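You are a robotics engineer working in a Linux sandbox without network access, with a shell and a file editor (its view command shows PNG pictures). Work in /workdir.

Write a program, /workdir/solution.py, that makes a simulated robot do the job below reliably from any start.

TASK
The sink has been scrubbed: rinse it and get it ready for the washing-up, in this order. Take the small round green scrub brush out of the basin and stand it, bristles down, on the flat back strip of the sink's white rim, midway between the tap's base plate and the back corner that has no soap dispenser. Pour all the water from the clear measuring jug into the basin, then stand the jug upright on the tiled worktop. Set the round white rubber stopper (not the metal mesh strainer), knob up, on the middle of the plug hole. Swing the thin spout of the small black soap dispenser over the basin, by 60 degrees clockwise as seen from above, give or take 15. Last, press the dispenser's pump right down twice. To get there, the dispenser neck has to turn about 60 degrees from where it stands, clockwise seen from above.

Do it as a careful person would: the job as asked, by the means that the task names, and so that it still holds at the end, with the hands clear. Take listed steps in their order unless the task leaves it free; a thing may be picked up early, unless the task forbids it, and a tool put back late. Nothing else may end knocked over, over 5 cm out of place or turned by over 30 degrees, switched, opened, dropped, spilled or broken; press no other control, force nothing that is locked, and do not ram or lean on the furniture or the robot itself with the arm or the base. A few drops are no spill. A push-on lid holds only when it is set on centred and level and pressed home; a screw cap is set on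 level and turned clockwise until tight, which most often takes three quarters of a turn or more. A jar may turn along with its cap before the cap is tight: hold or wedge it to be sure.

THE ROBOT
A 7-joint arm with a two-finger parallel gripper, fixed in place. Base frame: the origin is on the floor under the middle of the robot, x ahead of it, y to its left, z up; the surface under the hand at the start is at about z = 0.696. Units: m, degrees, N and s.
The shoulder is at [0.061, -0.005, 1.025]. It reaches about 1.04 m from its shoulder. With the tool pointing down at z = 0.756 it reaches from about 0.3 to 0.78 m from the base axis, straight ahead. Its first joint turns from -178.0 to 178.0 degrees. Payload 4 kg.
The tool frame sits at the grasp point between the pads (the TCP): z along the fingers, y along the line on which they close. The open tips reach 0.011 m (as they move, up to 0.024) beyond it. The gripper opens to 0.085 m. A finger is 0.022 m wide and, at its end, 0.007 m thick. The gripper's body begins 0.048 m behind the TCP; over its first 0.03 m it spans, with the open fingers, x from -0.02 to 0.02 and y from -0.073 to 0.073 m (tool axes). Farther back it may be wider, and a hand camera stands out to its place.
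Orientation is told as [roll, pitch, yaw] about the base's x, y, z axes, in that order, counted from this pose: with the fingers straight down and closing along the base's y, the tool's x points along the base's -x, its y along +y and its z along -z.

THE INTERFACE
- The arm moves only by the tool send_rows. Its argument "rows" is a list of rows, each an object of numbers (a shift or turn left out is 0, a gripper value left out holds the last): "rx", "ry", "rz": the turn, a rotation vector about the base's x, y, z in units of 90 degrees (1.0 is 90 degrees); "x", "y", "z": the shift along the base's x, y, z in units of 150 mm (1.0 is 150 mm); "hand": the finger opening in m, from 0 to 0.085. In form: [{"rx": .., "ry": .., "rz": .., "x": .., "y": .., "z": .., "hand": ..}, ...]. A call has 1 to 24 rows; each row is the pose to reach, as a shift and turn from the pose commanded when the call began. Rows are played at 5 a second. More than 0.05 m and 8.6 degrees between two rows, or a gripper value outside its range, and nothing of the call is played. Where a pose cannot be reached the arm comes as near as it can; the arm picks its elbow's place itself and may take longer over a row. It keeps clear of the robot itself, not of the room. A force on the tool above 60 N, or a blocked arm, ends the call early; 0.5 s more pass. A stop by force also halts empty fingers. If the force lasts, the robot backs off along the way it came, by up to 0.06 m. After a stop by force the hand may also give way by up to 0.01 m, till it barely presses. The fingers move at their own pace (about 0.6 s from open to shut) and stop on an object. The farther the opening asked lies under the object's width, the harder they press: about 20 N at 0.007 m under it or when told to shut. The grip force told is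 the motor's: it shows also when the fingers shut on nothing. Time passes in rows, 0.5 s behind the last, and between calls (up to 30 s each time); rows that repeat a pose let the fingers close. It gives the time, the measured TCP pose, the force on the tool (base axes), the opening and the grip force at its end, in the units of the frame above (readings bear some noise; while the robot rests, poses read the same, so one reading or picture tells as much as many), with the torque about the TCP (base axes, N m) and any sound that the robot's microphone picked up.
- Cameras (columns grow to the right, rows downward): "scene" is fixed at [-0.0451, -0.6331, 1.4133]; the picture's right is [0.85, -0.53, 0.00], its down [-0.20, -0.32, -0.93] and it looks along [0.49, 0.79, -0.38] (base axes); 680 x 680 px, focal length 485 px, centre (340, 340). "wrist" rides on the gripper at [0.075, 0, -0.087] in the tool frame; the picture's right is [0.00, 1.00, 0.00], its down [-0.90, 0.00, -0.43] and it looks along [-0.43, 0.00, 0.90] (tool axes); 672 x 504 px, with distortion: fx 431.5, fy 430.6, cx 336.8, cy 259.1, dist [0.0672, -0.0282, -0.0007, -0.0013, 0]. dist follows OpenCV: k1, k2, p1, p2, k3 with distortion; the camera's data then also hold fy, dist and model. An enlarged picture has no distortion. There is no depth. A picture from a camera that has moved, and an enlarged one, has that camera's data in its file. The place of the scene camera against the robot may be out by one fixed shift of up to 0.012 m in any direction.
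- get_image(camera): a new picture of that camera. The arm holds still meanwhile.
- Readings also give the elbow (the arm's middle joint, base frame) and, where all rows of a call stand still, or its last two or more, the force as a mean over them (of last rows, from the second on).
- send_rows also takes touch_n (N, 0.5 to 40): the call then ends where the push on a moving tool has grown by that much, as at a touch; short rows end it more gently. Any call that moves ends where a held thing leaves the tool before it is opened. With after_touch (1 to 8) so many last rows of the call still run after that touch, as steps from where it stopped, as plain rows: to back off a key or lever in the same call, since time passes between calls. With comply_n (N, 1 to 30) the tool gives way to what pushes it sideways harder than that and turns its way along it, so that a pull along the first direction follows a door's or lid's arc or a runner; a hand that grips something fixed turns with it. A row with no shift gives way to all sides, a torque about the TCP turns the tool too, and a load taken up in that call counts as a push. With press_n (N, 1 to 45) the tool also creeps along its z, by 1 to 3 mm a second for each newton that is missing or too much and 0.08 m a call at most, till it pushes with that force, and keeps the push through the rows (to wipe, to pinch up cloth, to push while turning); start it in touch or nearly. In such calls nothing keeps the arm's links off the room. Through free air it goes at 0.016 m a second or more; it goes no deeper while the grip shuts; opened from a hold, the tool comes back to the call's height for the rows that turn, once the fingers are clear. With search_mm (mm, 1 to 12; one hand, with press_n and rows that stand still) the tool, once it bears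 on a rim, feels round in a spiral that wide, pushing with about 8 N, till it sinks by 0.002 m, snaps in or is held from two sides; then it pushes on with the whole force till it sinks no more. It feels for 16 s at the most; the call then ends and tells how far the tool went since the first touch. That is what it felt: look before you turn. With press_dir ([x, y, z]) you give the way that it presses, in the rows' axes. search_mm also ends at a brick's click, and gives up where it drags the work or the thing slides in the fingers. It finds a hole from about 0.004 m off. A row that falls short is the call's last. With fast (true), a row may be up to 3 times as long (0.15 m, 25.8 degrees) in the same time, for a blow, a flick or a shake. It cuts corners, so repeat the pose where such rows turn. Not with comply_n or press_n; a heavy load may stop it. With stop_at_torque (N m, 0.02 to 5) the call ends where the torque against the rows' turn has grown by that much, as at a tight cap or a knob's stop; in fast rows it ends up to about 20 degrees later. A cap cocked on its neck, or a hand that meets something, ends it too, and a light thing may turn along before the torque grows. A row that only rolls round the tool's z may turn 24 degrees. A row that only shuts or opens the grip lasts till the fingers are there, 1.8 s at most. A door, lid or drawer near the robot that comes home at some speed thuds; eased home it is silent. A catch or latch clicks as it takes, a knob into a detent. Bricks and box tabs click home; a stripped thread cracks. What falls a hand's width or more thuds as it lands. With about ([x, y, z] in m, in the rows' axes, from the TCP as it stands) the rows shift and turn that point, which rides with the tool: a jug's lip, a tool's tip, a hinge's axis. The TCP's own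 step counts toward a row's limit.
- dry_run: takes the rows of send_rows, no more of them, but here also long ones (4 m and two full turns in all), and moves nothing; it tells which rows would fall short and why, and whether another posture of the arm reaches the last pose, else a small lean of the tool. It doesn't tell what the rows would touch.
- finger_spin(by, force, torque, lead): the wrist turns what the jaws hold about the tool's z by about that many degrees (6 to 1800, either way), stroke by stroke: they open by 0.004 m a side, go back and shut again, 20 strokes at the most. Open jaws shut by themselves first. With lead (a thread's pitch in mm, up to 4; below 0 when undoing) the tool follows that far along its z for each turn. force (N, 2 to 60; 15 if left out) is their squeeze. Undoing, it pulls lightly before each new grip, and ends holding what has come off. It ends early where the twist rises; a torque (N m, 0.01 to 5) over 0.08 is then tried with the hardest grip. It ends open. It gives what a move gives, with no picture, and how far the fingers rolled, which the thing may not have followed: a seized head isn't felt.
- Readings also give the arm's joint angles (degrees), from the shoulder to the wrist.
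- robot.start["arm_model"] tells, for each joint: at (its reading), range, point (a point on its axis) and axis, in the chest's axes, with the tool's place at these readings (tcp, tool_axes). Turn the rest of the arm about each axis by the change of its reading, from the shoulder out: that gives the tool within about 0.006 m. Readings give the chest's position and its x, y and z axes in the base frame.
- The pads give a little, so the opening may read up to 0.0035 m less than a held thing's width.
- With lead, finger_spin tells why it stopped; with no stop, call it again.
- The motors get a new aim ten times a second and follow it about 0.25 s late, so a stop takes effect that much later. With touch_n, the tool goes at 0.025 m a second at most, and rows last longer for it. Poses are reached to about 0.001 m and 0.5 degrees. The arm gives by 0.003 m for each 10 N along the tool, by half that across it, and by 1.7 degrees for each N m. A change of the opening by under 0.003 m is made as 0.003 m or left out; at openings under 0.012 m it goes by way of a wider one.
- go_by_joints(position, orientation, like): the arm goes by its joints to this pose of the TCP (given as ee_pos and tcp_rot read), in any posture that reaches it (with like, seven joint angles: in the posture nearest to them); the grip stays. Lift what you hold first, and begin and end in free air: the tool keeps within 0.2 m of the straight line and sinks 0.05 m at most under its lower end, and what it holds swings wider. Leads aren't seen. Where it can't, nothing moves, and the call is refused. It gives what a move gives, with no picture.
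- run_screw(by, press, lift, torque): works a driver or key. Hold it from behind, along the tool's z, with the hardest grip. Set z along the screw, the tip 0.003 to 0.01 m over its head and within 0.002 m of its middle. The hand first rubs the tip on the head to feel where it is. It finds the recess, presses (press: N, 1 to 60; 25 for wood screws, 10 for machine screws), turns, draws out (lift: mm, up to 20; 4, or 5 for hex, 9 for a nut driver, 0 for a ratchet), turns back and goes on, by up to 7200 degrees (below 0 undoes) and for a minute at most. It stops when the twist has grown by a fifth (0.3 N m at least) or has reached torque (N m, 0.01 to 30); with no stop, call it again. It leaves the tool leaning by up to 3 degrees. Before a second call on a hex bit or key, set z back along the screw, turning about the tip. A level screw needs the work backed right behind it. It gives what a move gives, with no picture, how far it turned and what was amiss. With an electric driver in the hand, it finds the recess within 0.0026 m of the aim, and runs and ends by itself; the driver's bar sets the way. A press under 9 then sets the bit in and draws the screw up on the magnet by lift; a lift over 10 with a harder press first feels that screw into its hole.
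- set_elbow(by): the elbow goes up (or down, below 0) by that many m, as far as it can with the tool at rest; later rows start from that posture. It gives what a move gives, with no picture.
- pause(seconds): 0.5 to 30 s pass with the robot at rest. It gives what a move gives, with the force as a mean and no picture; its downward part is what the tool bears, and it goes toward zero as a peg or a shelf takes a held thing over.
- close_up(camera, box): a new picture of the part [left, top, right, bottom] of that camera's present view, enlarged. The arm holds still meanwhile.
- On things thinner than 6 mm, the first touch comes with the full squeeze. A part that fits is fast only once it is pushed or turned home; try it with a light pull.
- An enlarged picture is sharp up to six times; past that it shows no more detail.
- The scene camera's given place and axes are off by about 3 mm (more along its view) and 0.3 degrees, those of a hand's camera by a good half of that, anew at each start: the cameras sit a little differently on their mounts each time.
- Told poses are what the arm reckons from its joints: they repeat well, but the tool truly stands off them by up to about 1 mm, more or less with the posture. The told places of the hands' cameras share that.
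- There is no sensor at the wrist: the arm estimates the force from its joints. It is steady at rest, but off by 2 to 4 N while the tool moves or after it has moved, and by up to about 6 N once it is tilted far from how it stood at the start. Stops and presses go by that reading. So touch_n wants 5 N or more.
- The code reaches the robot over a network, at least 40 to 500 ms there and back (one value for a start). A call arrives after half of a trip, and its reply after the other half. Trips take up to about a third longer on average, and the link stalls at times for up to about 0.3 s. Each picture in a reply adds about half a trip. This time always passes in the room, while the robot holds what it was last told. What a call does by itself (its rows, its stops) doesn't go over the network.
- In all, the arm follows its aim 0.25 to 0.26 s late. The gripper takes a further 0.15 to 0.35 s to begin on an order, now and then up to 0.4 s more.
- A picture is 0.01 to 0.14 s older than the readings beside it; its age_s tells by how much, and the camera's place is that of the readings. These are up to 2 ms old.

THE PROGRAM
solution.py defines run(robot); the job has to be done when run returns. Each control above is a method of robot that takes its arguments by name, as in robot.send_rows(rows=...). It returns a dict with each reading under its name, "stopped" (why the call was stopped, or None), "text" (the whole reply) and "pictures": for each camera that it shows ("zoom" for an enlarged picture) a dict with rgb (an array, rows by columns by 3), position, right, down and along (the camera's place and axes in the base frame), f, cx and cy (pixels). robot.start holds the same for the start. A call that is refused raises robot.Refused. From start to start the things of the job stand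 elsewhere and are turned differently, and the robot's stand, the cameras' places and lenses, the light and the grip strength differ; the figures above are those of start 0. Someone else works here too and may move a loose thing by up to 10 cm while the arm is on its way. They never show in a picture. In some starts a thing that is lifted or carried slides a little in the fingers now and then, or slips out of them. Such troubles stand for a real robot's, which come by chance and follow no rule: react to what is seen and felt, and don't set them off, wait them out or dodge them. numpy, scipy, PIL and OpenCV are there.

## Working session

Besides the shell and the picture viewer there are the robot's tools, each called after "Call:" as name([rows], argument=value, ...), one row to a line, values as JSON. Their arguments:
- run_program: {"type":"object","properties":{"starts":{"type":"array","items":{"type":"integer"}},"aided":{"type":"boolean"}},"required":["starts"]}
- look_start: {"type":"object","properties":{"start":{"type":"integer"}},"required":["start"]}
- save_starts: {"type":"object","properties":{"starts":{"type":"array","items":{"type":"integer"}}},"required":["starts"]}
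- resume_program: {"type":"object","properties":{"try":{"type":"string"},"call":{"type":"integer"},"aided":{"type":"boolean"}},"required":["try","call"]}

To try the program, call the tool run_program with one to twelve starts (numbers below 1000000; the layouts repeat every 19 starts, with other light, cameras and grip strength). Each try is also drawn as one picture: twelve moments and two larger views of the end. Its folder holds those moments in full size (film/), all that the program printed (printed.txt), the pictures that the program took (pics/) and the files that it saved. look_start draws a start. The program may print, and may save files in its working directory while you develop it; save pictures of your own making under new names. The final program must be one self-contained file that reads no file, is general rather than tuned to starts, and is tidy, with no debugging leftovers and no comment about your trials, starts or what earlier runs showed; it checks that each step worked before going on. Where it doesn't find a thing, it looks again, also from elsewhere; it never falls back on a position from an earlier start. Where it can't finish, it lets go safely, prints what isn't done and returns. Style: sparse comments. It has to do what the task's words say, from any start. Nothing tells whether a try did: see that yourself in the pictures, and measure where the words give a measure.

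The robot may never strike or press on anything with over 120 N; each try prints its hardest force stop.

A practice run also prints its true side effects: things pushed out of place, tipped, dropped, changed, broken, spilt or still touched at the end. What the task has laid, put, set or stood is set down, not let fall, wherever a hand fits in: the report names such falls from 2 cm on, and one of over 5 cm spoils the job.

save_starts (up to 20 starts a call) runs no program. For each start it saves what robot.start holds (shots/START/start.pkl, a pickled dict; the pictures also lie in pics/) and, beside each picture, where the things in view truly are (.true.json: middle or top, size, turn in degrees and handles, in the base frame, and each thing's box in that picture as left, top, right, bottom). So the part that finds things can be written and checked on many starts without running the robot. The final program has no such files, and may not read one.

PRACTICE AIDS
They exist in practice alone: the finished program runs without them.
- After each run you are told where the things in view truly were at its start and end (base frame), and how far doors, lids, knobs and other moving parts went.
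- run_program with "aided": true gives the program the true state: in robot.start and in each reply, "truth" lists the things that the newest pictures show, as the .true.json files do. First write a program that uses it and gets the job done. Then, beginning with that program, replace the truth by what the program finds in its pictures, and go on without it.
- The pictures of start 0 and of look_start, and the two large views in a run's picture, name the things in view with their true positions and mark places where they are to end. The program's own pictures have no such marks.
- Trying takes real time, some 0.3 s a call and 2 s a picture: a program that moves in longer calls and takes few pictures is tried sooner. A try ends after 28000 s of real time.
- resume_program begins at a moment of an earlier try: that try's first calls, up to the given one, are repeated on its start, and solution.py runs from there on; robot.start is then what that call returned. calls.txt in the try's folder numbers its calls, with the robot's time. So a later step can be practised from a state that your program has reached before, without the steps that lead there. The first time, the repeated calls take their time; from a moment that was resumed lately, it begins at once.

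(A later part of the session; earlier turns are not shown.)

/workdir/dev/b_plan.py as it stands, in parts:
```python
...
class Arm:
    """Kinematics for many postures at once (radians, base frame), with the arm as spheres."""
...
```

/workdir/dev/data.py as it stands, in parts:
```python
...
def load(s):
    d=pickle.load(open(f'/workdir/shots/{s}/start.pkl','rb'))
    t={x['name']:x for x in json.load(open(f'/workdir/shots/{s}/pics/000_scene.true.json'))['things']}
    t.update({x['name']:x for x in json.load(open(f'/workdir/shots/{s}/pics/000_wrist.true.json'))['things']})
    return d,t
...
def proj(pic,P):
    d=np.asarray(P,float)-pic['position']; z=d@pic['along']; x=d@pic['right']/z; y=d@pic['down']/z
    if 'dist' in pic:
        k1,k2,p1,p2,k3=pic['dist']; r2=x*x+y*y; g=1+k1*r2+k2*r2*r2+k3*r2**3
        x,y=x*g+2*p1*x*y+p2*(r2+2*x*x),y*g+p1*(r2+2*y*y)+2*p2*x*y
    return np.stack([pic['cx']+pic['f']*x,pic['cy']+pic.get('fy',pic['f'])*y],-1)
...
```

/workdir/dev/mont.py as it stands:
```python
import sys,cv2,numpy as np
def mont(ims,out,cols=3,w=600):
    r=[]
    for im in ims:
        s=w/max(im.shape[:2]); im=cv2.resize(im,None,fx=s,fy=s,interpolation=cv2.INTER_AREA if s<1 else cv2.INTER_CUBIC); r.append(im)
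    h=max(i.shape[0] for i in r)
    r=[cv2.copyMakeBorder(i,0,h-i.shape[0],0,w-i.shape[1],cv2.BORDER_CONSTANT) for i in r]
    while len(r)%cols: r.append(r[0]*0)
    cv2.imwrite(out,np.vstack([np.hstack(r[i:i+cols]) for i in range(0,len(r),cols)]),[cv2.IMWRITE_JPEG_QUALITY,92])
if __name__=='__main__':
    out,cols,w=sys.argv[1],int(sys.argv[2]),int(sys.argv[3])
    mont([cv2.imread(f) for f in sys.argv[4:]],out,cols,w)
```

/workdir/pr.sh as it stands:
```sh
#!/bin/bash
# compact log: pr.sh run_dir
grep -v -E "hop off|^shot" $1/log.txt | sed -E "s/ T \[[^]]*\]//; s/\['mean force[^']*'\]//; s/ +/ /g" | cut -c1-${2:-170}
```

Call:
run_program(starts=[26,27,28,29,31,32,33,34,35,36,37], aided=true)

```text
start 26: the program ran to its end; ended at 284 s after 153 calls; force stops 0; side effects: none; picture: runs/009_start26/film.png
truly, at the start (base frame, m): palm scrub brush middle [0.642, -0.157, 0.723], turned 82.0 degrees; sink ledge top [0.782, 0.225, 0.915], turned -90.0 degrees; measuring jug middle [0.223, 0.556, 0.975], turned 174.0 degrees; white sink middle [0.605, -0.001, 0.673], turned -90.0 degrees; rubber sink stopper middle [0.59, 0.41, 0.917], turned -90.0 degrees; plug hole top [0.533, -0.019, 0.696], turned -90.0 degrees; dispenser neck middle [0.77, -0.207, 0.942], turned to 60.0 degrees (shut 0.0, open 60.0); soap pump middle [0.766, -0.209, 0.961], slid to -0.0 (shut 0.0, open 0.013); tap spout middle [0.66, 0.0, 1.256], turned to 0.0 degrees (shut 0.0, open 55.0)
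truly, at the end (base frame, m): palm scrub brush middle [0.782, 0.224, 0.942], turned 136.0 degrees; sink ledge top [0.782, 0.225, 0.915], turned -90.0 degrees; measuring jug middle [0.218, 0.551, 0.975], turned 174.0 degrees; white sink middle [0.605, -0.001, 0.673], turned -90.0 degrees; rubber sink stopper middle [0.535, -0.019, 0.71], turned -163.0 degrees; plug hole top [0.533, -0.019, 0.696], turned -90.0 degrees; dispenser neck middle [0.77, -0.207, 0.942], turned to 3.0 degrees (shut 0.0, open 60.0); soap pump middle [0.766, -0.205, 0.961], slid to -0.0 (shut 0.0, open 0.013); tap spout middle [0.66, 0.0, 1.256], turned to 0.0 degrees (shut 0.0, open 55.0)
truly, parts that move: dispenser neck turns from 0 (shut) to 60 (open) degrees: 60 at the start, 3 to 60 on the way, 3 at the end; soap pump slides from 0 (shut) to 13 (open) mm: -0 at the start, -0 to 13 on the way, -0 at the end; tap spout turns from 0 (shut) to 55 (open) degrees: 0 at the start, 0 to 0 on the way, 0 at the end; tap lever turns from 0 (shut) to 28 (open) degrees: 0 at the start, 0 to 0 on the way, 0 at the end; temperature knob turns from 0 (shut) to 80 (open) degrees: -0 at the start, -0 to -0 on the way, -0 at the end; cream cleanser flip lid turns from 0 (shut) to 150 (open) degrees: -0 at the start, -0 to -0 on the way, -0 at the end; spray bottle trigger turns from 0 (shut) to 20 (open) degrees: -0 at the start, -0 to -0 on the way, -0 at the end; top drawer slides from 0 (shut) to 640 (open) mm: 0 at the start, 0 to 0 on the way, 0 at the end

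start 27: the program ran to its end; ended at 340 s after 181 calls; force stops 0; side effects: none; picture: runs/009_start27/film.png
truly, at the start (base frame, m): palm scrub brush middle [0.653, -0.046, 0.723], turned -86.0 degrees; sink ledge top [0.782, 0.325, 0.915], turned -90.0 degrees; measuring jug middle [0.251, 0.655, 0.975], turned 12.0 degrees; white sink middle [0.606, 0.099, 0.673], turned -90.0 degrees; rubber sink stopper middle [0.59, 0.51, 0.917], turned -90.0 degrees; plug hole top [0.533, 0.081, 0.696], turned -90.0 degrees; dispenser neck middle [0.77, -0.107, 0.942], turned to 60.0 degrees (shut 0.0, open 60.0); soap pump middle [0.766, -0.109, 0.961], slid to -0.0 (shut 0.0, open 0.013); tap spout middle [0.66, 0.1, 1.256], turned to 0.0 degrees (shut 0.0, open 55.0)
truly, at the end (base frame, m): palm scrub brush middle [0.782, 0.325, 0.942], turned -57.0 degrees; sink ledge top [0.782, 0.325, 0.915], turned -90.0 degrees; measuring jug middle [0.268, 0.599, 0.975], turned -43.0 degrees; white sink middle [0.606, 0.099, 0.673], turned -90.0 degrees; rubber sink stopper middle [0.535, 0.08, 0.71], turned -128.0 degrees; plug hole top [0.533, 0.081, 0.696], turned -90.0 degrees; dispenser neck middle [0.77, -0.107, 0.942], turned to -2.5 degrees (shut 0.0, open 60.0); soap pump middle [0.766, -0.105, 0.961], slid to -0.0 (shut 0.0, open 0.013); tap spout middle [0.66, 0.1, 1.256], turned to 0.0 degrees (shut 0.0, open 55.0); tap lever middle [0.775, 0.026, 1.05], turned to 0.0 degrees (shut 0.0, open 28.0); temperature knob middle [0.77, 0.036, 1.018], turned to -0.0 degrees (shut 0.0, open 80.0)
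truly, parts that move: dispenser neck turns from 0 (shut) to 60 (open) degrees: 60 at the start, -2.5 to 60 on the way, -2.5 at the end; soap pump slides from 0 (shut) to 13 (open) mm: -0 at the start, -0 to 13 on the way, -0 at the end; tap spout turns from 0 (shut) to 55 (open) degrees: 0 at the start, 0 to 0 on the way, 0 at the end; tap lever turns from 0 (shut) to 28 (open) degrees: 0 at the start, 0 to 0 on the way, 0 at the end; temperature knob turns from 0 (shut) to 80 (open) degrees: -0 at the start, -0 to -0 on the way, -0 at the end; window sash turns from 0 (shut) to 80 (open) degrees: 0 at the start, 0 to 0 on the way, 0 at the end; top drawer slides from 0 (shut) to 640 (open) mm: 0 at the start, 0 to 0 on the way, 0 at the end; left sink cupboard door turns from 0 (shut) to 88 (open) degrees: 0 at the start, 0 to 0 on the way, 0 at the end

start 28: the program ran to its end; ended at 290 s after 158 calls; force stops 0; side effects: none; picture: runs/009_start28/film.png
truly, at the start (base frame, m): palm scrub brush middle [0.654, -0.051, 0.723], turned 168.0 degrees; sink ledge top [0.782, 0.325, 0.915], turned -90.0 degrees; measuring jug middle [0.223, 0.76, 0.975], turned -106.0 degrees; white sink middle [0.606, 0.099, 0.673], turned -90.0 degrees; rubber sink stopper middle [0.59, 0.51, 0.917], turned -90.0 degrees; plug hole top [0.533, 0.081, 0.696], turned -90.0 degrees; soap pump middle [0.766, -0.109, 0.961], slid to -0.0 (shut 0.0, open 0.013); tap spout middle [0.66, 0.1, 1.256], turned to 0.0 degrees (shut 0.0, open 55.0)
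truly, at the end (base frame, m): palm scrub brush middle [0.782, 0.325, 0.942], turned -163.0 degrees; measuring jug middle [0.272, 0.852, 0.975], turned -139.0 degrees; white sink middle [0.606, 0.099, 0.673], turned -90.0 degrees; rubber sink stopper middle [0.533, 0.081, 0.71], turned -127.0 degrees; plug hole top [0.533, 0.081, 0.696], turned -90.0 degrees; dispenser neck middle [0.77, -0.107, 0.942], turned to 1.6 degrees (shut 0.0, open 60.0); soap pump middle [0.766, -0.105, 0.961], slid to -0.0 (shut 0.0, open 0.013); tap spout middle [0.66, 0.1, 1.256], turned to 0.0 degrees (shut 0.0, open 55.0)
truly, parts that move: soap pump slides from 0 (shut) to 13 (open) mm: -0 at the start, -0 to 13 on the way, -0 at the end; tap spout turns from 0 (shut) to 55 (open) degrees: 0 at the start, 0 to 0 on the way, 0 at the end; tap lever turns from 0 (shut) to 28 (open) degrees: 0 at the start, 0 to 0 on the way, 0 at the end; temperature knob turns from 0 (shut) to 80 (open) degrees: -0 at the start, -0 to -0 on the way, -0 at the end; dispenser neck turns from 0 (shut) to 60 (open) degrees: 60 at the start, 1.6 to 60 on the way, 1.6 at the end; cream cleanser flip lid turns from 0 (shut) to 150 (open) degrees: -0 at the start, -0 to -0 on the way, -0 at the end; spray bottle trigger turns from 0 (shut) to 20 (open) degrees: -0 at the start, -0 to -0 on the way, -0 at the end

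start 29: the program ran to its end; ended at 319 s after 169 calls; force stops 0; side effects: none; picture: runs/009_start29/film.png
truly, at the start (base frame, m): palm scrub brush middle [0.657, -0.078, 0.723], turned -82.0 degrees; sink ledge top [0.782, 0.275, 0.915], turned -90.0 degrees; measuring jug middle [0.275, 0.568, 0.975], turned -151.0 degrees; white sink middle [0.605, 0.049, 0.673], turned -90.0 degrees; rubber sink stopper middle [0.59, 0.46, 0.917], turned -90.0 degrees; plug hole top [0.533, 0.031, 0.696], turned -90.0 degrees; soap pump middle [0.766, -0.159, 0.961], slid to -0.0 (shut 0.0, open 0.013); sponge middle [0.465, 0.56, 0.919]; tap spout middle [0.66, 0.05, 1.256], turned to 0.0 degrees (shut 0.0, open 55.0)
truly, at the end (base frame, m): palm scrub brush middle [0.782, 0.276, 0.942], turned -32.0 degrees; sink ledge top [0.782, 0.275, 0.915], turned -90.0 degrees; measuring jug middle [0.274, 0.56, 0.975], turned -151.0 degrees; white sink middle [0.605, 0.049, 0.673], turned -90.0 degrees; rubber sink stopper middle [0.535, 0.031, 0.71], turned -132.0 degrees; plug hole top [0.533, 0.031, 0.696], turned -90.0 degrees; dispenser neck middle [0.77, -0.157, 0.942], turned to 2.7 degrees (shut 0.0, open 60.0); soap pump middle [0.766, -0.155, 0.961], slid to -0.0 (shut 0.0, open 0.013); tap spout middle [0.66, 0.05, 1.256], turned to 0.0 degrees (shut 0.0, open 55.0); tap lever middle [0.775, -0.023, 1.05], turned to 0.0 degrees (shut 0.0, open 28.0); temperature knob middle [0.769, -0.013, 1.018], turned to -0.0 degrees (shut 0.0, open 80.0)
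truly, parts that move: soap pump slides from 0 (shut) to 13 (open) mm: -0 at the start, -0 to 13 on the way, -0 at the end; tap spout turns from 0 (shut) to 55 (open) degrees: 0 at the start, 0 to 0 on the way, 0 at the end; tap lever turns from 0 (shut) to 28 (open) degrees: 0 at the start, 0 to 0 on the way, 0 at the end; temperature knob turns from 0 (shut) to 80 (open) degrees: -0 at the start, -0 to -0 on the way, -0 at the end; dispenser neck turns from 0 (shut) to 60 (open) degrees: 60 at the start, 1.7 to 60 on the way, 2.7 at the end; cream cleanser flip lid turns from 0 (shut) to 150 (open) degrees: -0 at the start, -0 to -0 on the way, -0 at the end; spray bottle trigger turns from 0 (shut) to 20 (open) degrees: -0 at the start, -0 to -0 on the way, -0 at the end; top drawer slides from 0 (shut) to 640 (open) mm: 0 at the start, 0 to 0 on the way, 0 at the end

start 31: the program crashed; ended at 359 s after 82 calls; force stops 0; side effects: none; picture: runs/009_start31/film.png
truly, at the start (base frame, m): palm scrub brush middle [0.707, -0.008, 0.723], turned -42.0 degrees; sink ledge top [0.832, 0.325, 0.915], turned -90.0 degrees; measuring jug middle [0.304, 0.597, 0.975], turned -2.0 degrees; white sink middle [0.656, 0.099, 0.673], turned -90.0 degrees; rubber sink stopper middle [0.64, 0.51, 0.917], turned -90.0 degrees; plug hole top [0.583, 0.081, 0.696], turned -90.0 degrees; dispenser neck middle [0.82, -0.107, 0.942], turned to 60.0 degrees (shut 0.0, open 60.0); soap pump middle [0.816, -0.109, 0.961], slid to -0.0 (shut 0.0, open 0.013); tap spout middle [0.71, 0.1, 1.256], turned to 0.0 degrees (shut 0.0, open 55.0)
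truly, at the end (base frame, m): palm scrub brush middle [0.707, -0.008, 0.723], turned -42.0 degrees; sink ledge top [0.832, 0.325, 0.915], turned -90.0 degrees; measuring jug middle [0.304, 0.597, 0.975], turned -2.0 degrees; white sink middle [0.656, 0.099, 0.673], turned -90.0 degrees; rubber sink stopper middle [0.64, 0.51, 0.917], turned -90.0 degrees; plug hole top [0.583, 0.081, 0.696], turned -90.0 degrees; dispenser neck middle [0.82, -0.107, 0.942], turned to 2.8 degrees (shut 0.0, open 60.0); soap pump middle [0.816, -0.105, 0.961], slid to -0.0 (shut 0.0, open 0.013); tap lever middle [0.825, 0.026, 1.05], turned to 0.0 degrees (shut 0.0, open 28.0); temperature knob middle [0.82, 0.036, 1.018], turned to -0.0 degrees (shut 0.0, open 80.0); tap spout middle [0.71, 0.1, 1.256], turned to 0.0 degrees (shut 0.0, open 55.0); dish rack middle [0.63, -0.525, 0.966], turned 0.0 degrees
truly, parts that move: dispenser neck turns from 0 (shut) to 60 (open) degrees: 60 at the start, 2.8 to 60 on the way, 2.8 at the end; soap pump slides from 0 (shut) to 13 (open) mm: -0 at the start, -0 to -0 on the way, -0 at the end; tap spout turns from 0 (shut) to 55 (open) degrees: 0 at the start, 0 to 0 on the way, 0 at the end; tap lever turns from 0 (shut) to 28 (open) degrees: 0 at the start, 0 to 0 on the way, 0 at the end; temperature knob turns from 0 (shut) to 80 (open) degrees: -0 at the start, -0 to -0 on the way, -0 at the end
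Not done: the brush cannot be reached
Not done: the stopper cannot be reached
Traceback (most recent call last):
  File "solution.py", line 1030, in run
    step()
    ~~~~^^
  File "solution.py", line 1006, in press_pump
    way = ways[self.go([through(way) for way in ways], costs, ignore=('pump',))]
          ~~~~^^^^^^^^^^^^^^^^^^^^^^^^^^^^^^^^^^^^^^^^^^^^^^^^^^^^^^^^^^^^^^^^^^
TypeError: list indices must be integers or slices, not NoneType

start 32: the program ran to its end; ended at 276 s after 152 calls; force stops 0; side effects: none; picture: runs/009_start32/film.png
truly, at the start (base frame, m): palm scrub brush middle [0.71, -0.142, 0.724], turned -170.0 degrees; sink ledge top [0.832, 0.225, 0.915], turned -90.0 degrees; measuring jug middle [0.313, 0.599, 0.975], turned -112.0 degrees; white sink middle [0.655, -0.001, 0.673], turned -90.0 degrees; tiled worktop top [0.57, 1.12, 0.903], turned -90.0 degrees; rubber sink stopper middle [0.64, 0.41, 0.917], turned -90.0 degrees; plug hole top [0.583, -0.019, 0.696], turned -90.0 degrees; soap pump middle [0.816, -0.209, 0.961], slid to -0.0 (shut 0.0, open 0.013)
truly, at the end (base frame, m): palm scrub brush middle [0.832, 0.226, 0.942], turned -120.0 degrees; measuring jug middle [0.32, 0.596, 0.975], turned -113.0 degrees; white sink middle [0.655, -0.001, 0.673], turned -90.0 degrees; tiled worktop top [0.57, 1.12, 0.903], turned -90.0 degrees; rubber sink stopper middle [0.584, -0.018, 0.71], turned -131.0 degrees; plug hole top [0.583, -0.019, 0.696], turned -90.0 degrees; dispenser neck middle [0.82, -0.207, 0.942], turned to 4.8 degrees (shut 0.0, open 60.0); soap pump middle [0.816, -0.205, 0.961], slid to -0.0 (shut 0.0, open 0.013); tap spout middle [0.71, 0.0, 1.256], turned to 0.0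 degrees (shut 0.0, open 55.0)
truly, parts that move: soap pump slides from 0 (shut) to 13 (open) mm: -0 at the start, -0 to 13 on the way, -0 at the end; tap spout turns from 0 (shut) to 55 (open) degrees: 0 at the start, 0 to 0 on the way, 0 at the end; tap lever turns from 0 (shut) to 28 (open) degrees: 0 at the start, 0 to 0 on the way, 0 at the end; temperature knob turns from 0 (shut) to 80 (open) degrees: -0 at the start, -0 to -0 on the way, -0 at the end; dispenser neck turns from 0 (shut) to 60 (open) degrees: 60 at the start, 2.3 to 60 on the way, 4.8 at the end; cream cleanser flip lid turns from 0 (shut) to 150 (open) degrees: -0 at the start, -0 to -0 on the way, -0 at the end; top drawer slides from 0 (shut) to 640 (open) mm: 0 at the start, 0 to 0 on the way, 0 at the end; second drawer slides from 0 (shut) to 640 (open) mm: 0 at the start, 0 to 0 on the way, 0 at the end

start 33: the program ran to its end; ended at 296 s after 156 calls; force stops 0; side effects: none; picture: runs/009_start33/film.png
truly, at the start (base frame, m): palm scrub brush middle [0.66, -0.098, 0.724], turned 31.0 degrees; sink ledge top [0.782, 0.275, 0.915], turned -90.0 degrees; measuring jug middle [0.245, 0.717, 0.975], turned -116.0 degrees; white sink middle [0.606, 0.049, 0.673], turned -90.0 degrees; rubber sink stopper middle [0.59, 0.46, 0.917], turned -90.0 degrees; plug hole top [0.533, 0.031, 0.696], turned -90.0 degrees; soap pump middle [0.766, -0.159, 0.961], slid to -0.0 (shut 0.0, open 0.013); tap spout middle [0.66, 0.05, 1.256], turned to 0.0 degrees (shut 0.0, open 55.0)
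truly, at the end (base frame, m): palm scrub brush middle [0.782, 0.274, 0.942], turned 60.0 degrees; sink ledge top [0.782, 0.275, 0.915], turned -90.0 degrees; measuring jug middle [0.272, 0.73, 0.975], turned -128.0 degrees; white sink middle [0.606, 0.049, 0.673], turned -90.0 degrees; rubber sink stopper middle [0.535, 0.031, 0.71], turned -105.0 degrees; plug hole top [0.533, 0.031, 0.696], turned -90.0 degrees; dispenser neck middle [0.77, -0.157, 0.942], turned to 1.3 degrees (shut 0.0, open 60.0); soap pump middle [0.766, -0.155, 0.961], slid to -0.0 (shut 0.0, open 0.013); tap spout middle [0.66, 0.05, 1.256], turned to 0.0 degrees (shut 0.0, open 55.0); tap lever middle [0.775, -0.024, 1.05], turned to 0.0 degrees (shut 0.0, open 28.0); temperature knob middle [0.769, -0.014, 1.018], turned to -0.0 degrees (shut 0.0, open 80.0)
truly, parts that move: soap pump slides from 0 (shut) to 13 (open) mm: -0 at the start, -0 to 13 on the way, -0 at the end; tap spout turns from 0 (shut) to 55 (open) degrees: 0 at the start, 0 to 0 on the way, 0 at the end; tap lever turns from 0 (shut) to 28 (open) degrees: 0 at the start, 0 to 0 on the way, 0 at the end; temperature knob turns from 0 (shut) to 80 (open) degrees: -0 at the start, -0 to -0 on the way, -0 at the end; dispenser neck turns from 0 (shut) to 60 (open) degrees: 60 at the start, 0.7 to 60 on the way, 1.3 at the end; top drawer slides from 0 (shut) to 640 (open) mm: 0 at the start, 0 to 0 on the way, 0 at the end; left sink cupboard door turns from 0 (shut) to 88 (open) degrees: 0 at the start, 0 to 0 on the way, 0 at the end; right sink cupboard door turns from 0 (shut) to 108 (open) degrees: 0 at the start, 0 to 0 on the way, 0 at the end

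start 34: the program ran to its end; ended at 295 s after 150 calls; force stops 0; side effects: none; picture: runs/009_start34/film.png
truly, at the start (base frame, m): palm scrub brush middle [0.659, -0.11, 0.724], turned 10.0 degrees; sink ledge top [0.782, 0.275, 0.915], turned -90.0 degrees; measuring jug middle [0.247, 0.548, 0.975], turned -10.0 degrees; white sink middle [0.606, 0.049, 0.673], turned -90.0 degrees; rubber sink stopper middle [0.59, 0.46, 0.917], turned -90.0 degrees; plug hole top [0.533, 0.031, 0.696], turned -90.0 degrees; dispenser neck middle [0.77, -0.157, 0.942], turned to 60.0 degrees (shut 0.0, open 60.0); soap pump middle [0.766, -0.159, 0.961], slid to -0.0 (shut 0.0, open 0.013); tap spout middle [0.66, 0.05, 1.256], turned to 0.0 degrees (shut 0.0, open 55.0)
truly, at the end (base frame, m): palm scrub brush middle [0.781, 0.274, 0.942], turned 42.0 degrees; sink ledge top [0.782, 0.275, 0.915], turned -90.0 degrees; measuring jug middle [0.253, 0.554, 0.975], turned -11.0 degrees; white sink middle [0.606, 0.049, 0.673], turned -90.0 degrees; rubber sink stopper middle [0.535, 0.031, 0.71], turned -131.0 degrees; plug hole top [0.533, 0.031, 0.696], turned -90.0 degrees; dispenser neck middle [0.77, -0.157, 0.942], turned to 2.0 degrees (shut 0.0, open 60.0); soap pump middle [0.766, -0.155, 0.961], slid to -0.0 (shut 0.0, open 0.013); tap spout middle [0.66, 0.05, 1.256], turned to 0.0 degrees (shut 0.0, open 55.0); tap lever middle [0.775, -0.024, 1.05], turned to 0.0 degrees (shut 0.0, open 28.0); temperature knob middle [0.769, -0.014, 1.018], turned to -0.0 degrees (shut 0.0, open 80.0)
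truly, parts that move: dispenser neck turns from 0 (shut) to 60 (open) degrees: 60 at the start, 1.8 to 60 on the way, 2 at the end; soap pump slides from 0 (shut) to 13 (open) mm: -0 at the start, -0 to 13 on the way, -0 at the end; tap spout turns from 0 (shut) to 55 (open) degrees: 0 at the start, 0 to 0 on the way, 0 at the end; tap lever turns from 0 (shut) to 28 (open) degrees: 0 at the start, 0 to 0 on the way, 0 at the end; temperature knob turns from 0 (shut) to 80 (open) degrees: -0 at the start, -0 to -0 on the way, -0 at the end; cream cleanser flip lid turns from 0 (shut) to 150 (open) degrees: -0 at the start, -0 to -0 on the way, -0 at the end; spray bottle trigger turns from 0 (shut) to 20 (open) degrees: -0 at the start, -0 to -0 on the way, -0 at the end; top drawer slides from 0 (shut) to 640 (open) mm: 0 at the start, 0 to 0 on the way, 0 at the end

start 35: the program ran to its end; ended at 317 s after 167 calls; force stops 0; side effects: none; picture: runs/009_start35/film.png
truly, at the start (base frame, m): palm scrub brush middle [0.656, -0.008, 0.723], turned 163.0 degrees; sink ledge top [0.782, 0.325, 0.915], turned -90.0 degrees; measuring jug middle [0.267, 0.625, 0.975], turned -83.0 degrees; white sink middle [0.606, 0.099, 0.673], turned -90.0 degrees; rubber sink stopper middle [0.59, 0.51, 0.917], turned -90.0 degrees; plug hole top [0.533, 0.081, 0.696], turned -90.0 degrees; dispenser neck middle [0.77, -0.107, 0.942], turned to 60.0 degrees (shut 0.0, open 60.0); soap pump middle [0.766, -0.109, 0.961], slid to -0.0 (shut 0.0, open 0.013); tap spout middle [0.66, 0.1, 1.256], turned to 0.0 degrees (shut 0.0, open 55.0); tap lever middle [0.775, 0.026, 1.05], turned to 0.0 degrees (shut 0.0, open 28.0)
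truly, at the end (base frame, m): palm scrub brush middle [0.782, 0.326, 0.942], turned -150.0 degrees; measuring jug middle [0.272, 0.645, 0.975], turned -92.0 degrees; white sink middle [0.606, 0.099, 0.673], turned -90.0 degrees; rubber sink stopper middle [0.532, 0.084, 0.71], turned -128.0 degrees; plug hole top [0.533, 0.081, 0.696], turned -90.0 degrees; dispenser neck middle [0.77, -0.107, 0.942], turned to 1.1 degrees (shut 0.0, open 60.0); soap pump middle [0.766, -0.105, 0.961], slid to -0.0 (shut 0.0, open 0.013); tap spout middle [0.66, 0.1, 1.256], turned to 0.0 degrees (shut 0.0, open 55.0)
truly, parts that move: dispenser neck turns from 0 (shut) to 60 (open) degrees: 60 at the start, 1 to 60 on the way, 1.1 at the end; soap pump slides from 0 (shut) to 13 (open) mm: -0 at the start, -0 to 13 on the way, -0 at the end; tap spout turns from 0 (shut) to 55 (open) degrees: 0 at the start, 0 to 0 on the way, 0 at the end; tap lever turns from 0 (shut) to 28 (open) degrees: 0 at the start, 0 to 0 on the way, 0 at the end; temperature knob turns from 0 (shut) to 80 (open) degrees: -0 at the start, -0 to -0 on the way, -0 at the end; cream cleanser flip lid turns from 0 (shut) to 150 (open) degrees: -0 at the start, -0 to -0 on the way, -0 at the end; spray bottle trigger turns from 0 (shut) to 20 (open) degrees: -0 at the start, -0 to -0 on the way, -0 at the end; top drawer slides from 0 (shut) to 640 (open) mm: 0 at the start, 0 to 0 on the way, 0 at the end

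start 36: the program ran to its end; ended at 297 s after 155 calls; force stops 0; side effects: none; picture: runs/009_start36/film.png
truly, at the start (base frame, m): palm scrub brush middle [0.268, -0.636, 0.723], turned -107.0 degrees; sink ledge top [0.606, -0.5, 0.915], turned -135.0 degrees; measuring jug middle [0.527, 0.19, 0.975], turned -134.0 degrees; white sink middle [0.321, -0.535, 0.673], turned -135.0 degrees; rubber sink stopper middle [0.601, -0.233, 0.917], turned -135.0 degrees; plug hole top [0.257, -0.496, 0.696], turned -135.0 degrees; dispenser neck middle [0.292, -0.797, 0.942], turned to 60.0 degrees (shut 0.0, open 60.0); soap pump middle [0.288, -0.796, 0.961], slid to -0.0 (shut 0.0, open 0.013); sponge middle [0.583, -0.074, 0.919]
truly, at the end (base frame, m): palm scrub brush middle [0.606, -0.5, 0.942], turned -80.0 degrees; sink ledge top [0.606, -0.5, 0.915], turned -135.0 degrees; measuring jug middle [0.523, 0.185, 0.975], turned -134.0 degrees; white sink middle [0.321, -0.535, 0.673], turned -135.0 degrees; rubber sink stopper middle [0.258, -0.497, 0.71], turned 147.0 degrees; plug hole top [0.257, -0.496, 0.696], turned -135.0 degrees; dispenser neck middle [0.292, -0.797, 0.942], turned to -1.1 degrees (shut 0.0, open 60.0); soap pump middle [0.291, -0.792, 0.961], slid to -0.0 (shut 0.0, open 0.013); tap spout middle [0.361, -0.573, 1.256], turned to 0.0 degrees (shut 0.0, open 55.0); tap lever middle [0.39, -0.706, 1.05], turned to 0.0 degrees (shut 0.0, open 28.0); temperature knob middle [0.393, -0.695, 1.018], turned to -0.0 degrees (shut 0.0, open 80.0)
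truly, parts that move: dispenser neck turns from 0 (shut) to 60 (open) degrees: 60 at the start, -1.2 to 60 on the way, -1.1 at the end; soap pump slides from 0 (shut) to 13 (open) mm: -0 at the start, -0 to 13 on the way, -0 at the end; tap spout turns from 0 (shut) to 55 (open) degrees: 0 at the start, 0 to 0 on the way, 0 at the end; tap lever turns from 0 (shut) to 28 (open) degrees: 0 at the start, 0 to 0 on the way, 0 at the end; temperature knob turns from 0 (shut) to 80 (open) degrees: -0 at the start, -0 to -0 on the way, -0 at the end; cream cleanser flip lid turns from 0 (shut) to 150 (open) degrees: -0 at the start, -0 to -0 on the way, -0 at the end; top drawer slides from 0 (shut) to 640 (open) mm: 0 at the start, 0 to 0 on the way, 0 at the end

start 37: the program ran to its end; ended at 330 s after 162 calls; force stops 0; side effects: none; picture: runs/009_start37/film.png
truly, at the start (base frame, m): palm scrub brush middle [0.657, -0.028, 0.723], turned -82.0 degrees; sink ledge top [0.782, 0.325, 0.915], turned -90.0 degrees; measuring jug middle [0.287, 0.682, 0.975], turned -165.0 degrees; white sink middle [0.605, 0.099, 0.673], turned -90.0 degrees; rubber sink stopper middle [0.59, 0.51, 0.917], turned -90.0 degrees; plug hole top [0.533, 0.081, 0.696], turned -90.0 degrees; dispenser neck middle [0.77, -0.107, 0.942], turned to 60.0 degrees (shut 0.0, open 60.0); soap pump middle [0.766, -0.109, 0.961], slid to -0.0 (shut 0.0, open 0.013)
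truly, at the end (base frame, m): palm scrub brush middle [0.783, 0.326, 0.942], turned -8.0 degrees; sink ledge top [0.782, 0.325, 0.915], turned -90.0 degrees; measuring jug middle [0.291, 0.676, 0.975], turned -166.0 degrees; white sink middle [0.605, 0.099, 0.673], turned -90.0 degrees; rubber sink stopper middle [0.534, 0.082, 0.71], turned -127.0 degrees; plug hole top [0.533, 0.081, 0.696], turned -90.0 degrees; dispenser neck middle [0.77, -0.107, 0.942], turned to 1.2 degrees (shut 0.0, open 60.0); soap pump middle [0.766, -0.105, 0.961], slid to -0.0 (shut 0.0, open 0.013); tap spout middle [0.66, 0.1, 1.256], turned to 0.0 degrees (shut 0.0, open 55.0)
truly, parts that move: dispenser neck turns from 0 (shut) to 60 (open) degrees: 60 at the start, 1.2 to 60 on the way, 1.2 at the end; soap pump slides from 0 (shut) to 13 (open) mm: -0 at the start, -0 to 13 on the way, -0 at the end; tap spout turns from 0 (shut) to 55 (open) degrees: 0 at the start, 0 to 0 on the way, 0 at the end; tap lever turns from 0 (shut) to 28 (open) degrees: 0 at the start, 0 to 0 on the way, 0 at the end; temperature knob turns from 0 (shut) to 80 (open) degrees: -0 at the start, -0 to -0 on the way, -0 at the end; window sash turns from 0 (shut) to 80 (open) degrees: 0 at the start, 0 to 0 on the way, 0 at the end; cream cleanser flip lid turns from 0 (shut) to 150 (open) degrees: -0 at the start, -0 to -0 on the way, -0 at the end; left sink cupboard door turns from 0 (shut) to 88 (open) degrees: 0 at the start, 0 to 0 on the way, 0 at the end
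```

```bash
cd /workdir && python3 dev/summ.py 009 | cut -c1-330; echo; ./pr.sh runs/009_start31 130 | sed -E 's/ z \[[^]]*\]//' | head -30; grep -c refused runs/009_start31/log.txt; grep "hop off" runs/009_start31/log.txt | head -12
```

```text
009_start26 grip 26 t-0 [(50, 0)][1.1] t5 t4 t4 p14.1/16.6 p14.2/24.3 p14.3/13.1 p14.4/22. tilts j5 j4 j62 j112 j5 j4 
009_start27 grip 31 t-0 [][] shift t4 t4 MOVED jug (-0.282, 0.574, 0.975)->(-0.257, 0.524, 0.975) at 14 [(-90, -36)][2.0] t8 t8 t4 p14.4/13.7 p14.5/21.1 p14.4/14. p14.5/22. tilts j4 j5 j56 j106 j5 j5 
009_start28 grip 28 t-0 [(90, 36)][2.1] t37 t36 t9 t9 p13.8/18.7 p13.9/27.4 p13.9/16.3 p14.0/24.7 tilts j4 j3 j58 j43 j47 j35 s5 
009_start29 grip 40 t29 t-0 [(50, 0)][1.5] t6 t4 [set_stopper: stopped in row 4: the held thing left the tool; the commanded pose is now the measured one] SLIPPED MOVED stopper (0.057, 0.429, 0.917)->(0.053, 0.418, 0.917) at 27 t4 p13.9/15. p14.0/23.1 p13.7/16.4 p13.8/24.3 tilts j4 j4 j62 j112 j4 j4 
009_start31 grip 0 [(-50, 0)][4.8] [(-50, 0)][8.6] [(-50, 0)][] [(-50, 0)][] [(-50, 0)][] [(-50, 0)][] [(-50, 0)][] [(-50, 0)][] tilts  run|    step()|    ~~~~^^|  File "solution.py", line 1006, in press_pump|    way = ways[self.go([through(way) for way in ways], costs, ignore=('pump',))]|          ~~~~^^^^^^^^^^^^^^^^^^^^^^^^^^
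009_start32 grip 36 t-1 [(70, 20)][1.5] t4 t5 t4 p13.3/13.8 p13.4/21.4 p13.5/12.8 p13.6/20.5 tilts j3 j3 j60 j110 j3 j3 
009_start33 grip 28 t0 [(70, 20)][1.5] t11 t10 t4 t4 p13.1/16.8 p13.2/25.4 p13.2/16.9 p13.3/24.9 tilts j3 j4 j54 j103 j12 j14 
009_start34 grip 27 t2 [(50, 0)][1.9] t6 t5 t3 p13.7/19.8 p13.8/27.7 p14.0/16.9 p14.0/25.3 tilts j4 j5 j62 j112 j4 j4 
009_start35 grip 40 t0 [(90, 20)][1.6] t11 t11 t14 t14 p14.2/15.8 p14.2/23.6 p14.1/15.1 p14.2/23. tilts j3 j5 j57 j107 j4 j8 s9 
009_start36 grip 25 t0 [(0, 0)][1.1] t5 t5 t3 p13.1/14.6 p13.2/21.6 p13.1/14.5 p13.2/21.7 tilts j2 j2 j61 j111 j2 j2 
009_start37 grip 43 t0 [(90, 20)][1.5] t4 t4 t4 t4 p13.5/15.6 p13.6/23.3 p13.7/16.9 p13.8/24.8 tilts j4 j3 j59 j109 j3 j3 

##### survey
choice (1, array([ 64., 32., 125., 95., -58., 88., 88.]), 0.72, 0.045, 20)
choice (1, array([ 55., -11., 56., 95., 4., 57., 34.]), 0.91, 0.045, 20)
 t 8.8 [-0.1477 -0.0921 1.2008] q [ 79 -18 64 86 14 83 95] F [ 0.3 1.1 -0.9] gap 0.0851 0.0 
 t 12.8 [-0.0696 -0.1226 1.1927] q [ 53 -10 55 95 3 57 36] F [-0.6 0.7 -0.3] gap 0.0851 0.2 
choice (0, array([120., -9., 80., 93., 25., 53., -26.]), 0.62, 0.045, 20)
 t 15.8 [-0.0557 -0.0364 1.1796] q [75 -9 64 94 8 56 15] F [-0.4 0. -1.3] gap 0.0851 0.2 
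 t 17.9 [-0.0586 0.0573 1.1715] q [100 -8 75 94 14 55 -7] F [-0.8 0.1 -0.8] gap 0.0851 0.2 
 t 19.7 [-0.07 0.1454 1.1887] q [117 -7 80 93 21 52 -23] F [-0.9 0.3 -0.8] gap 0.0851 0.1 
choice (110, array([ 81., 63., 114., 120., -68., 70., 11.]), 1.14, 0.045, 20)
choice (13, array([ 30., 51., 80., 107., 105., -90., -29.]), 1.24, 0.045, 20)
choice (16, array([ 60., 51., 78., 92., -42., 69., -81.]), 1.25, 0.031, 20)
choice (108, array([127., -13., 113., 129., 40., 19., -36.]), 1.27, 0.045, 16)
 t 31.5 [-0.0155 0.1407 1.1321] q [124 -12 92 112 41 19 -33] F [-0.7 0.3 -1.9] gap 0.0851 0.2 
 t 33.5 [-0.0991 -0.0159 0.9547] q [127 -13 113 130 41 19 -38] F [ 0.5 0.9 -0.9] gap 0.0851 0.0 
##### stand_brush
choice (2, array([ 39., 22., 34., 113., 13., 24., -69.]), 0.59, 0.045, 20)
choice (2, array([ 13., 20., -0., 112., 40., 30., -94.]), 0.72, 0.045, 20)
choice (0, array([ 52., 66., 110., 124., 90., -84., -104.]), 0.79, 0.045, 20)
choice (0, array([-33., 21., -39., 121., 57., 17., -54.]), 0.81, 0.045, 20)
choice (192, array([ 40., 54., 35., 115., -22., -15., -28.]), 3.18, 0.009, 20)
choice (124, array([ -26., 51., -38., 111., 118., 27., -105.]), 3.42, 0.008, 20)
choice (124, array([-42., 76., -76., 110., 117., 62., -80.]), 3.61, 0.008, 20)
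choice (132, array([-139., -57., -127., 104., -87., 19., 39.]), 5.16, 0.011, 20)
##### rinse
choice (0, array([ 63., 29., -19., 28., 13., 93., -4.]), 0.99, 0.045, 20)
choice (0, array([ 55., 34., -54., 27., 40., 97., -11.]), 1.03, 0.045, 20)
choice (0, array([ 53., 39., -84., 27., 67., 103., -16.]), 1.39, 0.045, 14)
choice (18, array([ 15., 18., -79., 73., 33., 64., -21.]), 1.56, 0.045, 20)
choice (0, array([ 64., 35., -67., 65., 73., 101., -91.]), 1.33, 0.037, 16)
0
   hop off [-1.  1.  0. -0. -1. -0.  1.]
   hop off [-2.  1. -1. -0. -1.  0.  1.]
   hop off [-3.  1. -1. -0. -2.  0.  2.]
   hop off [-3.  2. -1. -0. -4. -1.  3.]
   hop off [-2.  2. -0. -0. -4. -1.  3.]
   hop off [-0.  1.  0. -0. -2. -0.  2.]
   hop off [-1. -0. -1.  0.  1. -0. -1.]
   hop off [-1.  1. -0. -0. -2. -0.  2.]
   hop off [-3.  1. -2. -0. -2. -0.  2.]
   hop off [-2.  1. -2.  0. -1. -0.  1.]
   hop off [-2.  1. -2.  0. -2. -0.  2.]
   hop off [-5.  1. -3.  0. -4. -1.  3.]
```

```bash
cd /workdir/dev && cat > t7.py <<'E'
for f in ('a_base','b_plan'): exec(open(f+'.py').read())
from data import *
from mont import mont
import itertools
ims=[]
for s in (0,12,3,11):
    st,t=load(s); pic=st['pictures']['scene']; im=cv2.resize(pic['rgb'][:,:,::-1],None,fx=2,fy=2); b=Arm.HEAD
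    C=np.array(list(itertools.product(b[0:2],b[2:4],b[4:6])))
    for i,j in itertools.combinations(range(8),2):
        if (C[i]!=C[j]).sum()==1:
            u=(proj(pic,C[[i,j]])*2).astype(int); cv2.line(im,tuple(u[0]),tuple(u[1]),(0,0,255),1)
    u=(proj(pic,np.array(Arm.MAST[:2]))*2).astype(int); cv2.line(im,tuple(u[0]),tuple(u[1]),(0,255,0),1)
    ims.append(im); print(s,pic['position'],st['joint angles'])
mont(ims,'../my/a.jpg',4,450)
E
python3 t7.py; cd ..; awk '/##### rinse/,/##### set_st/' runs/009_start28/log.txt | grep -v "hop off" | sed -n '/^pour plan/,$p' | sed -E 's/(brush|stopper) [^;]*;//g; s/soap pump.*//; s/posture=array\([^)]*\)//; s/np.(float|int)64//g; s/ z \[[^]]*\] q \[[^]]*\]//; s/stopped in.*/touch/; s/ +/ /g' | tail -36 | head -28 | cut -c1-130
```

```text
0 [-0.0451 -0.6331  1.4133] [9.0, 1.7, -5.1, 74.9, 0.1, 103.4, 165.7]
12 [-0.0512  1.0369  1.4166] [20.6, 1.9, -0.7, 74.6, 0.0, 103.5, 158.7]
3 [-0.1537 -0.6281  1.4199] [28.0, 13.8, -9.7, 60.7, 2.4, 105.6, 143.2]
11 [ 0.42   -0.0836  2.0811] [-13.0, 2.2, 22.9, 74.4, -0.9, 103.6, -144.4]
 t 107.0 [-0.2518 0.6769 1.0776] F [-1.1 -0.2 -4. ] T [-0.28, -0.18, -0.16] gap 0.0061 27.5 
shot 14 wrist jug [-0.305 0.683 0.999] yaw -108.0 tilt 4; 
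pour Choice(index=(50), , cost=(1.0120782934426997), clearance=(0.04325287475582329), slack=(12.383735383591437)) Pour(lip=array([
 t 113.0 [-0.1827 0.2988 1.0782] F [-2. 2.2 -3.4] T [-0.5, 0.02, 0.05] gap 0.0061 26.8 
 t 116.5 [-0.1393 0.1657 1.0765] F [-0.9 2.4 -1.7] T [-0.12, 0.23, 0.32] gap 0.0061 27.7 
shot 15 wrist jug [-0.09 0.188 0.999] yaw 103.0 tilt 3; 
 t 119.2 [-0.1403 0.1678 1.0876] F [ 0. -0.6 -3.1] T [0.07, 0.13, 0.1] gap 0.0061 27.4 
 t 124.0 [-0.1355 0.1505 1.071 ] F [ 0.1 -0.9 -4.1] T [-0.24, 0.29, -0.03] gap 0.0061 27.2 
shot 16 wrist jug [-0.102 0.232 1.038] yaw 100.0 tilt 58; 
 t 127.8 [-0.1299 0.1303 1.0672] F [ 0.4 0.5 -4.8] T [-0.54, 0.24, -0.12] gap 0.0052 26.5 
 t 131.4 [-0.1203 0.0936 1.0764] F [ 1.6 0.1 -6. ] T [-0.18, 0.47, 0.17] gap 0.0055 26.6 
 t 135.1 [-0.1204 0.0938 1.0764] F [ 1.2 1.2 -4. ] T [-0.38, 0.33, 0.15] gap 0.0055 26.8 
shot 17 wrist jug [-0.084 0.168 1.035] yaw 90.0 tilt 43; 
shot 18 scene jug [-0.084 0.168 1.035] yaw 90.0 tilt 43; 
 t 140.7 [-0.1396 0.1657 1.0771] F [-2.4 -0.6 -0.6] T [0.41, 0.1, 0.49] gap 0.0049 26.0 
shot 19 wrist jug [-0.076 0.137 1.011] yaw 97.0 tilt 47; 
 t 147.5 [-0.2227 0.5494 1.0774] F [ 1.4 0.5 -4.3] T [-0.47, 0.18, 0.06] gap 0.0043 25.4 
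 t 149.3 [-0.2526 0.6773 1.0782] F [-0.9 1. -4. ] T [-0.55, -0.14, -0.1] gap 0.0043 25.8 
shot 20 wrist jug [-0.294 0.725 1.003] yaw -114.0 tilt 35; 
 t 152.5 [-0.251 0.6762 1.0586] F [ 2.4 0.8 -0.5] T [-0.41, 0.23, 0.11] gap 0.0043 25.0 touch
touch 0.036599999999999966
 t 153.8 [-0.2515 0.6767 1.058 ] F [2.3 2.8 1.2] T [-0.73, 0.23, 0.08] gap 0.0043 25.0 touch
touch 0.03600000000000003
 t 155.4 [-0.2515 0.6774 1.0592] F [-0.1 1.7 3.1] T [-0.5, 0.15, -0.06] gap 0.0499 0.0 
 t 157.6 [-0.2515 0.6771 1.1315] F [-0.9 1.1 0.7] T [-0.31, -0.02, -0.13] gap 0.0499 0.1 
 t 159.3 [-0.2508 0.6767 1.1319] F [-0.7 0.2 0.4] T [-0.16, 0.01, -0.13] gap 0.0847 0.1 
choice (0, array([ 55., 31., -58., 33., 40., 95., -13.]), 0.14, 0.045, 20)
 t 161.7 [-0.3011 0.4958 1.2984] F [-0.8 0.6 1.9] T [-0.25, -0.03, -0.08] gap 0.0847 0.0 
```

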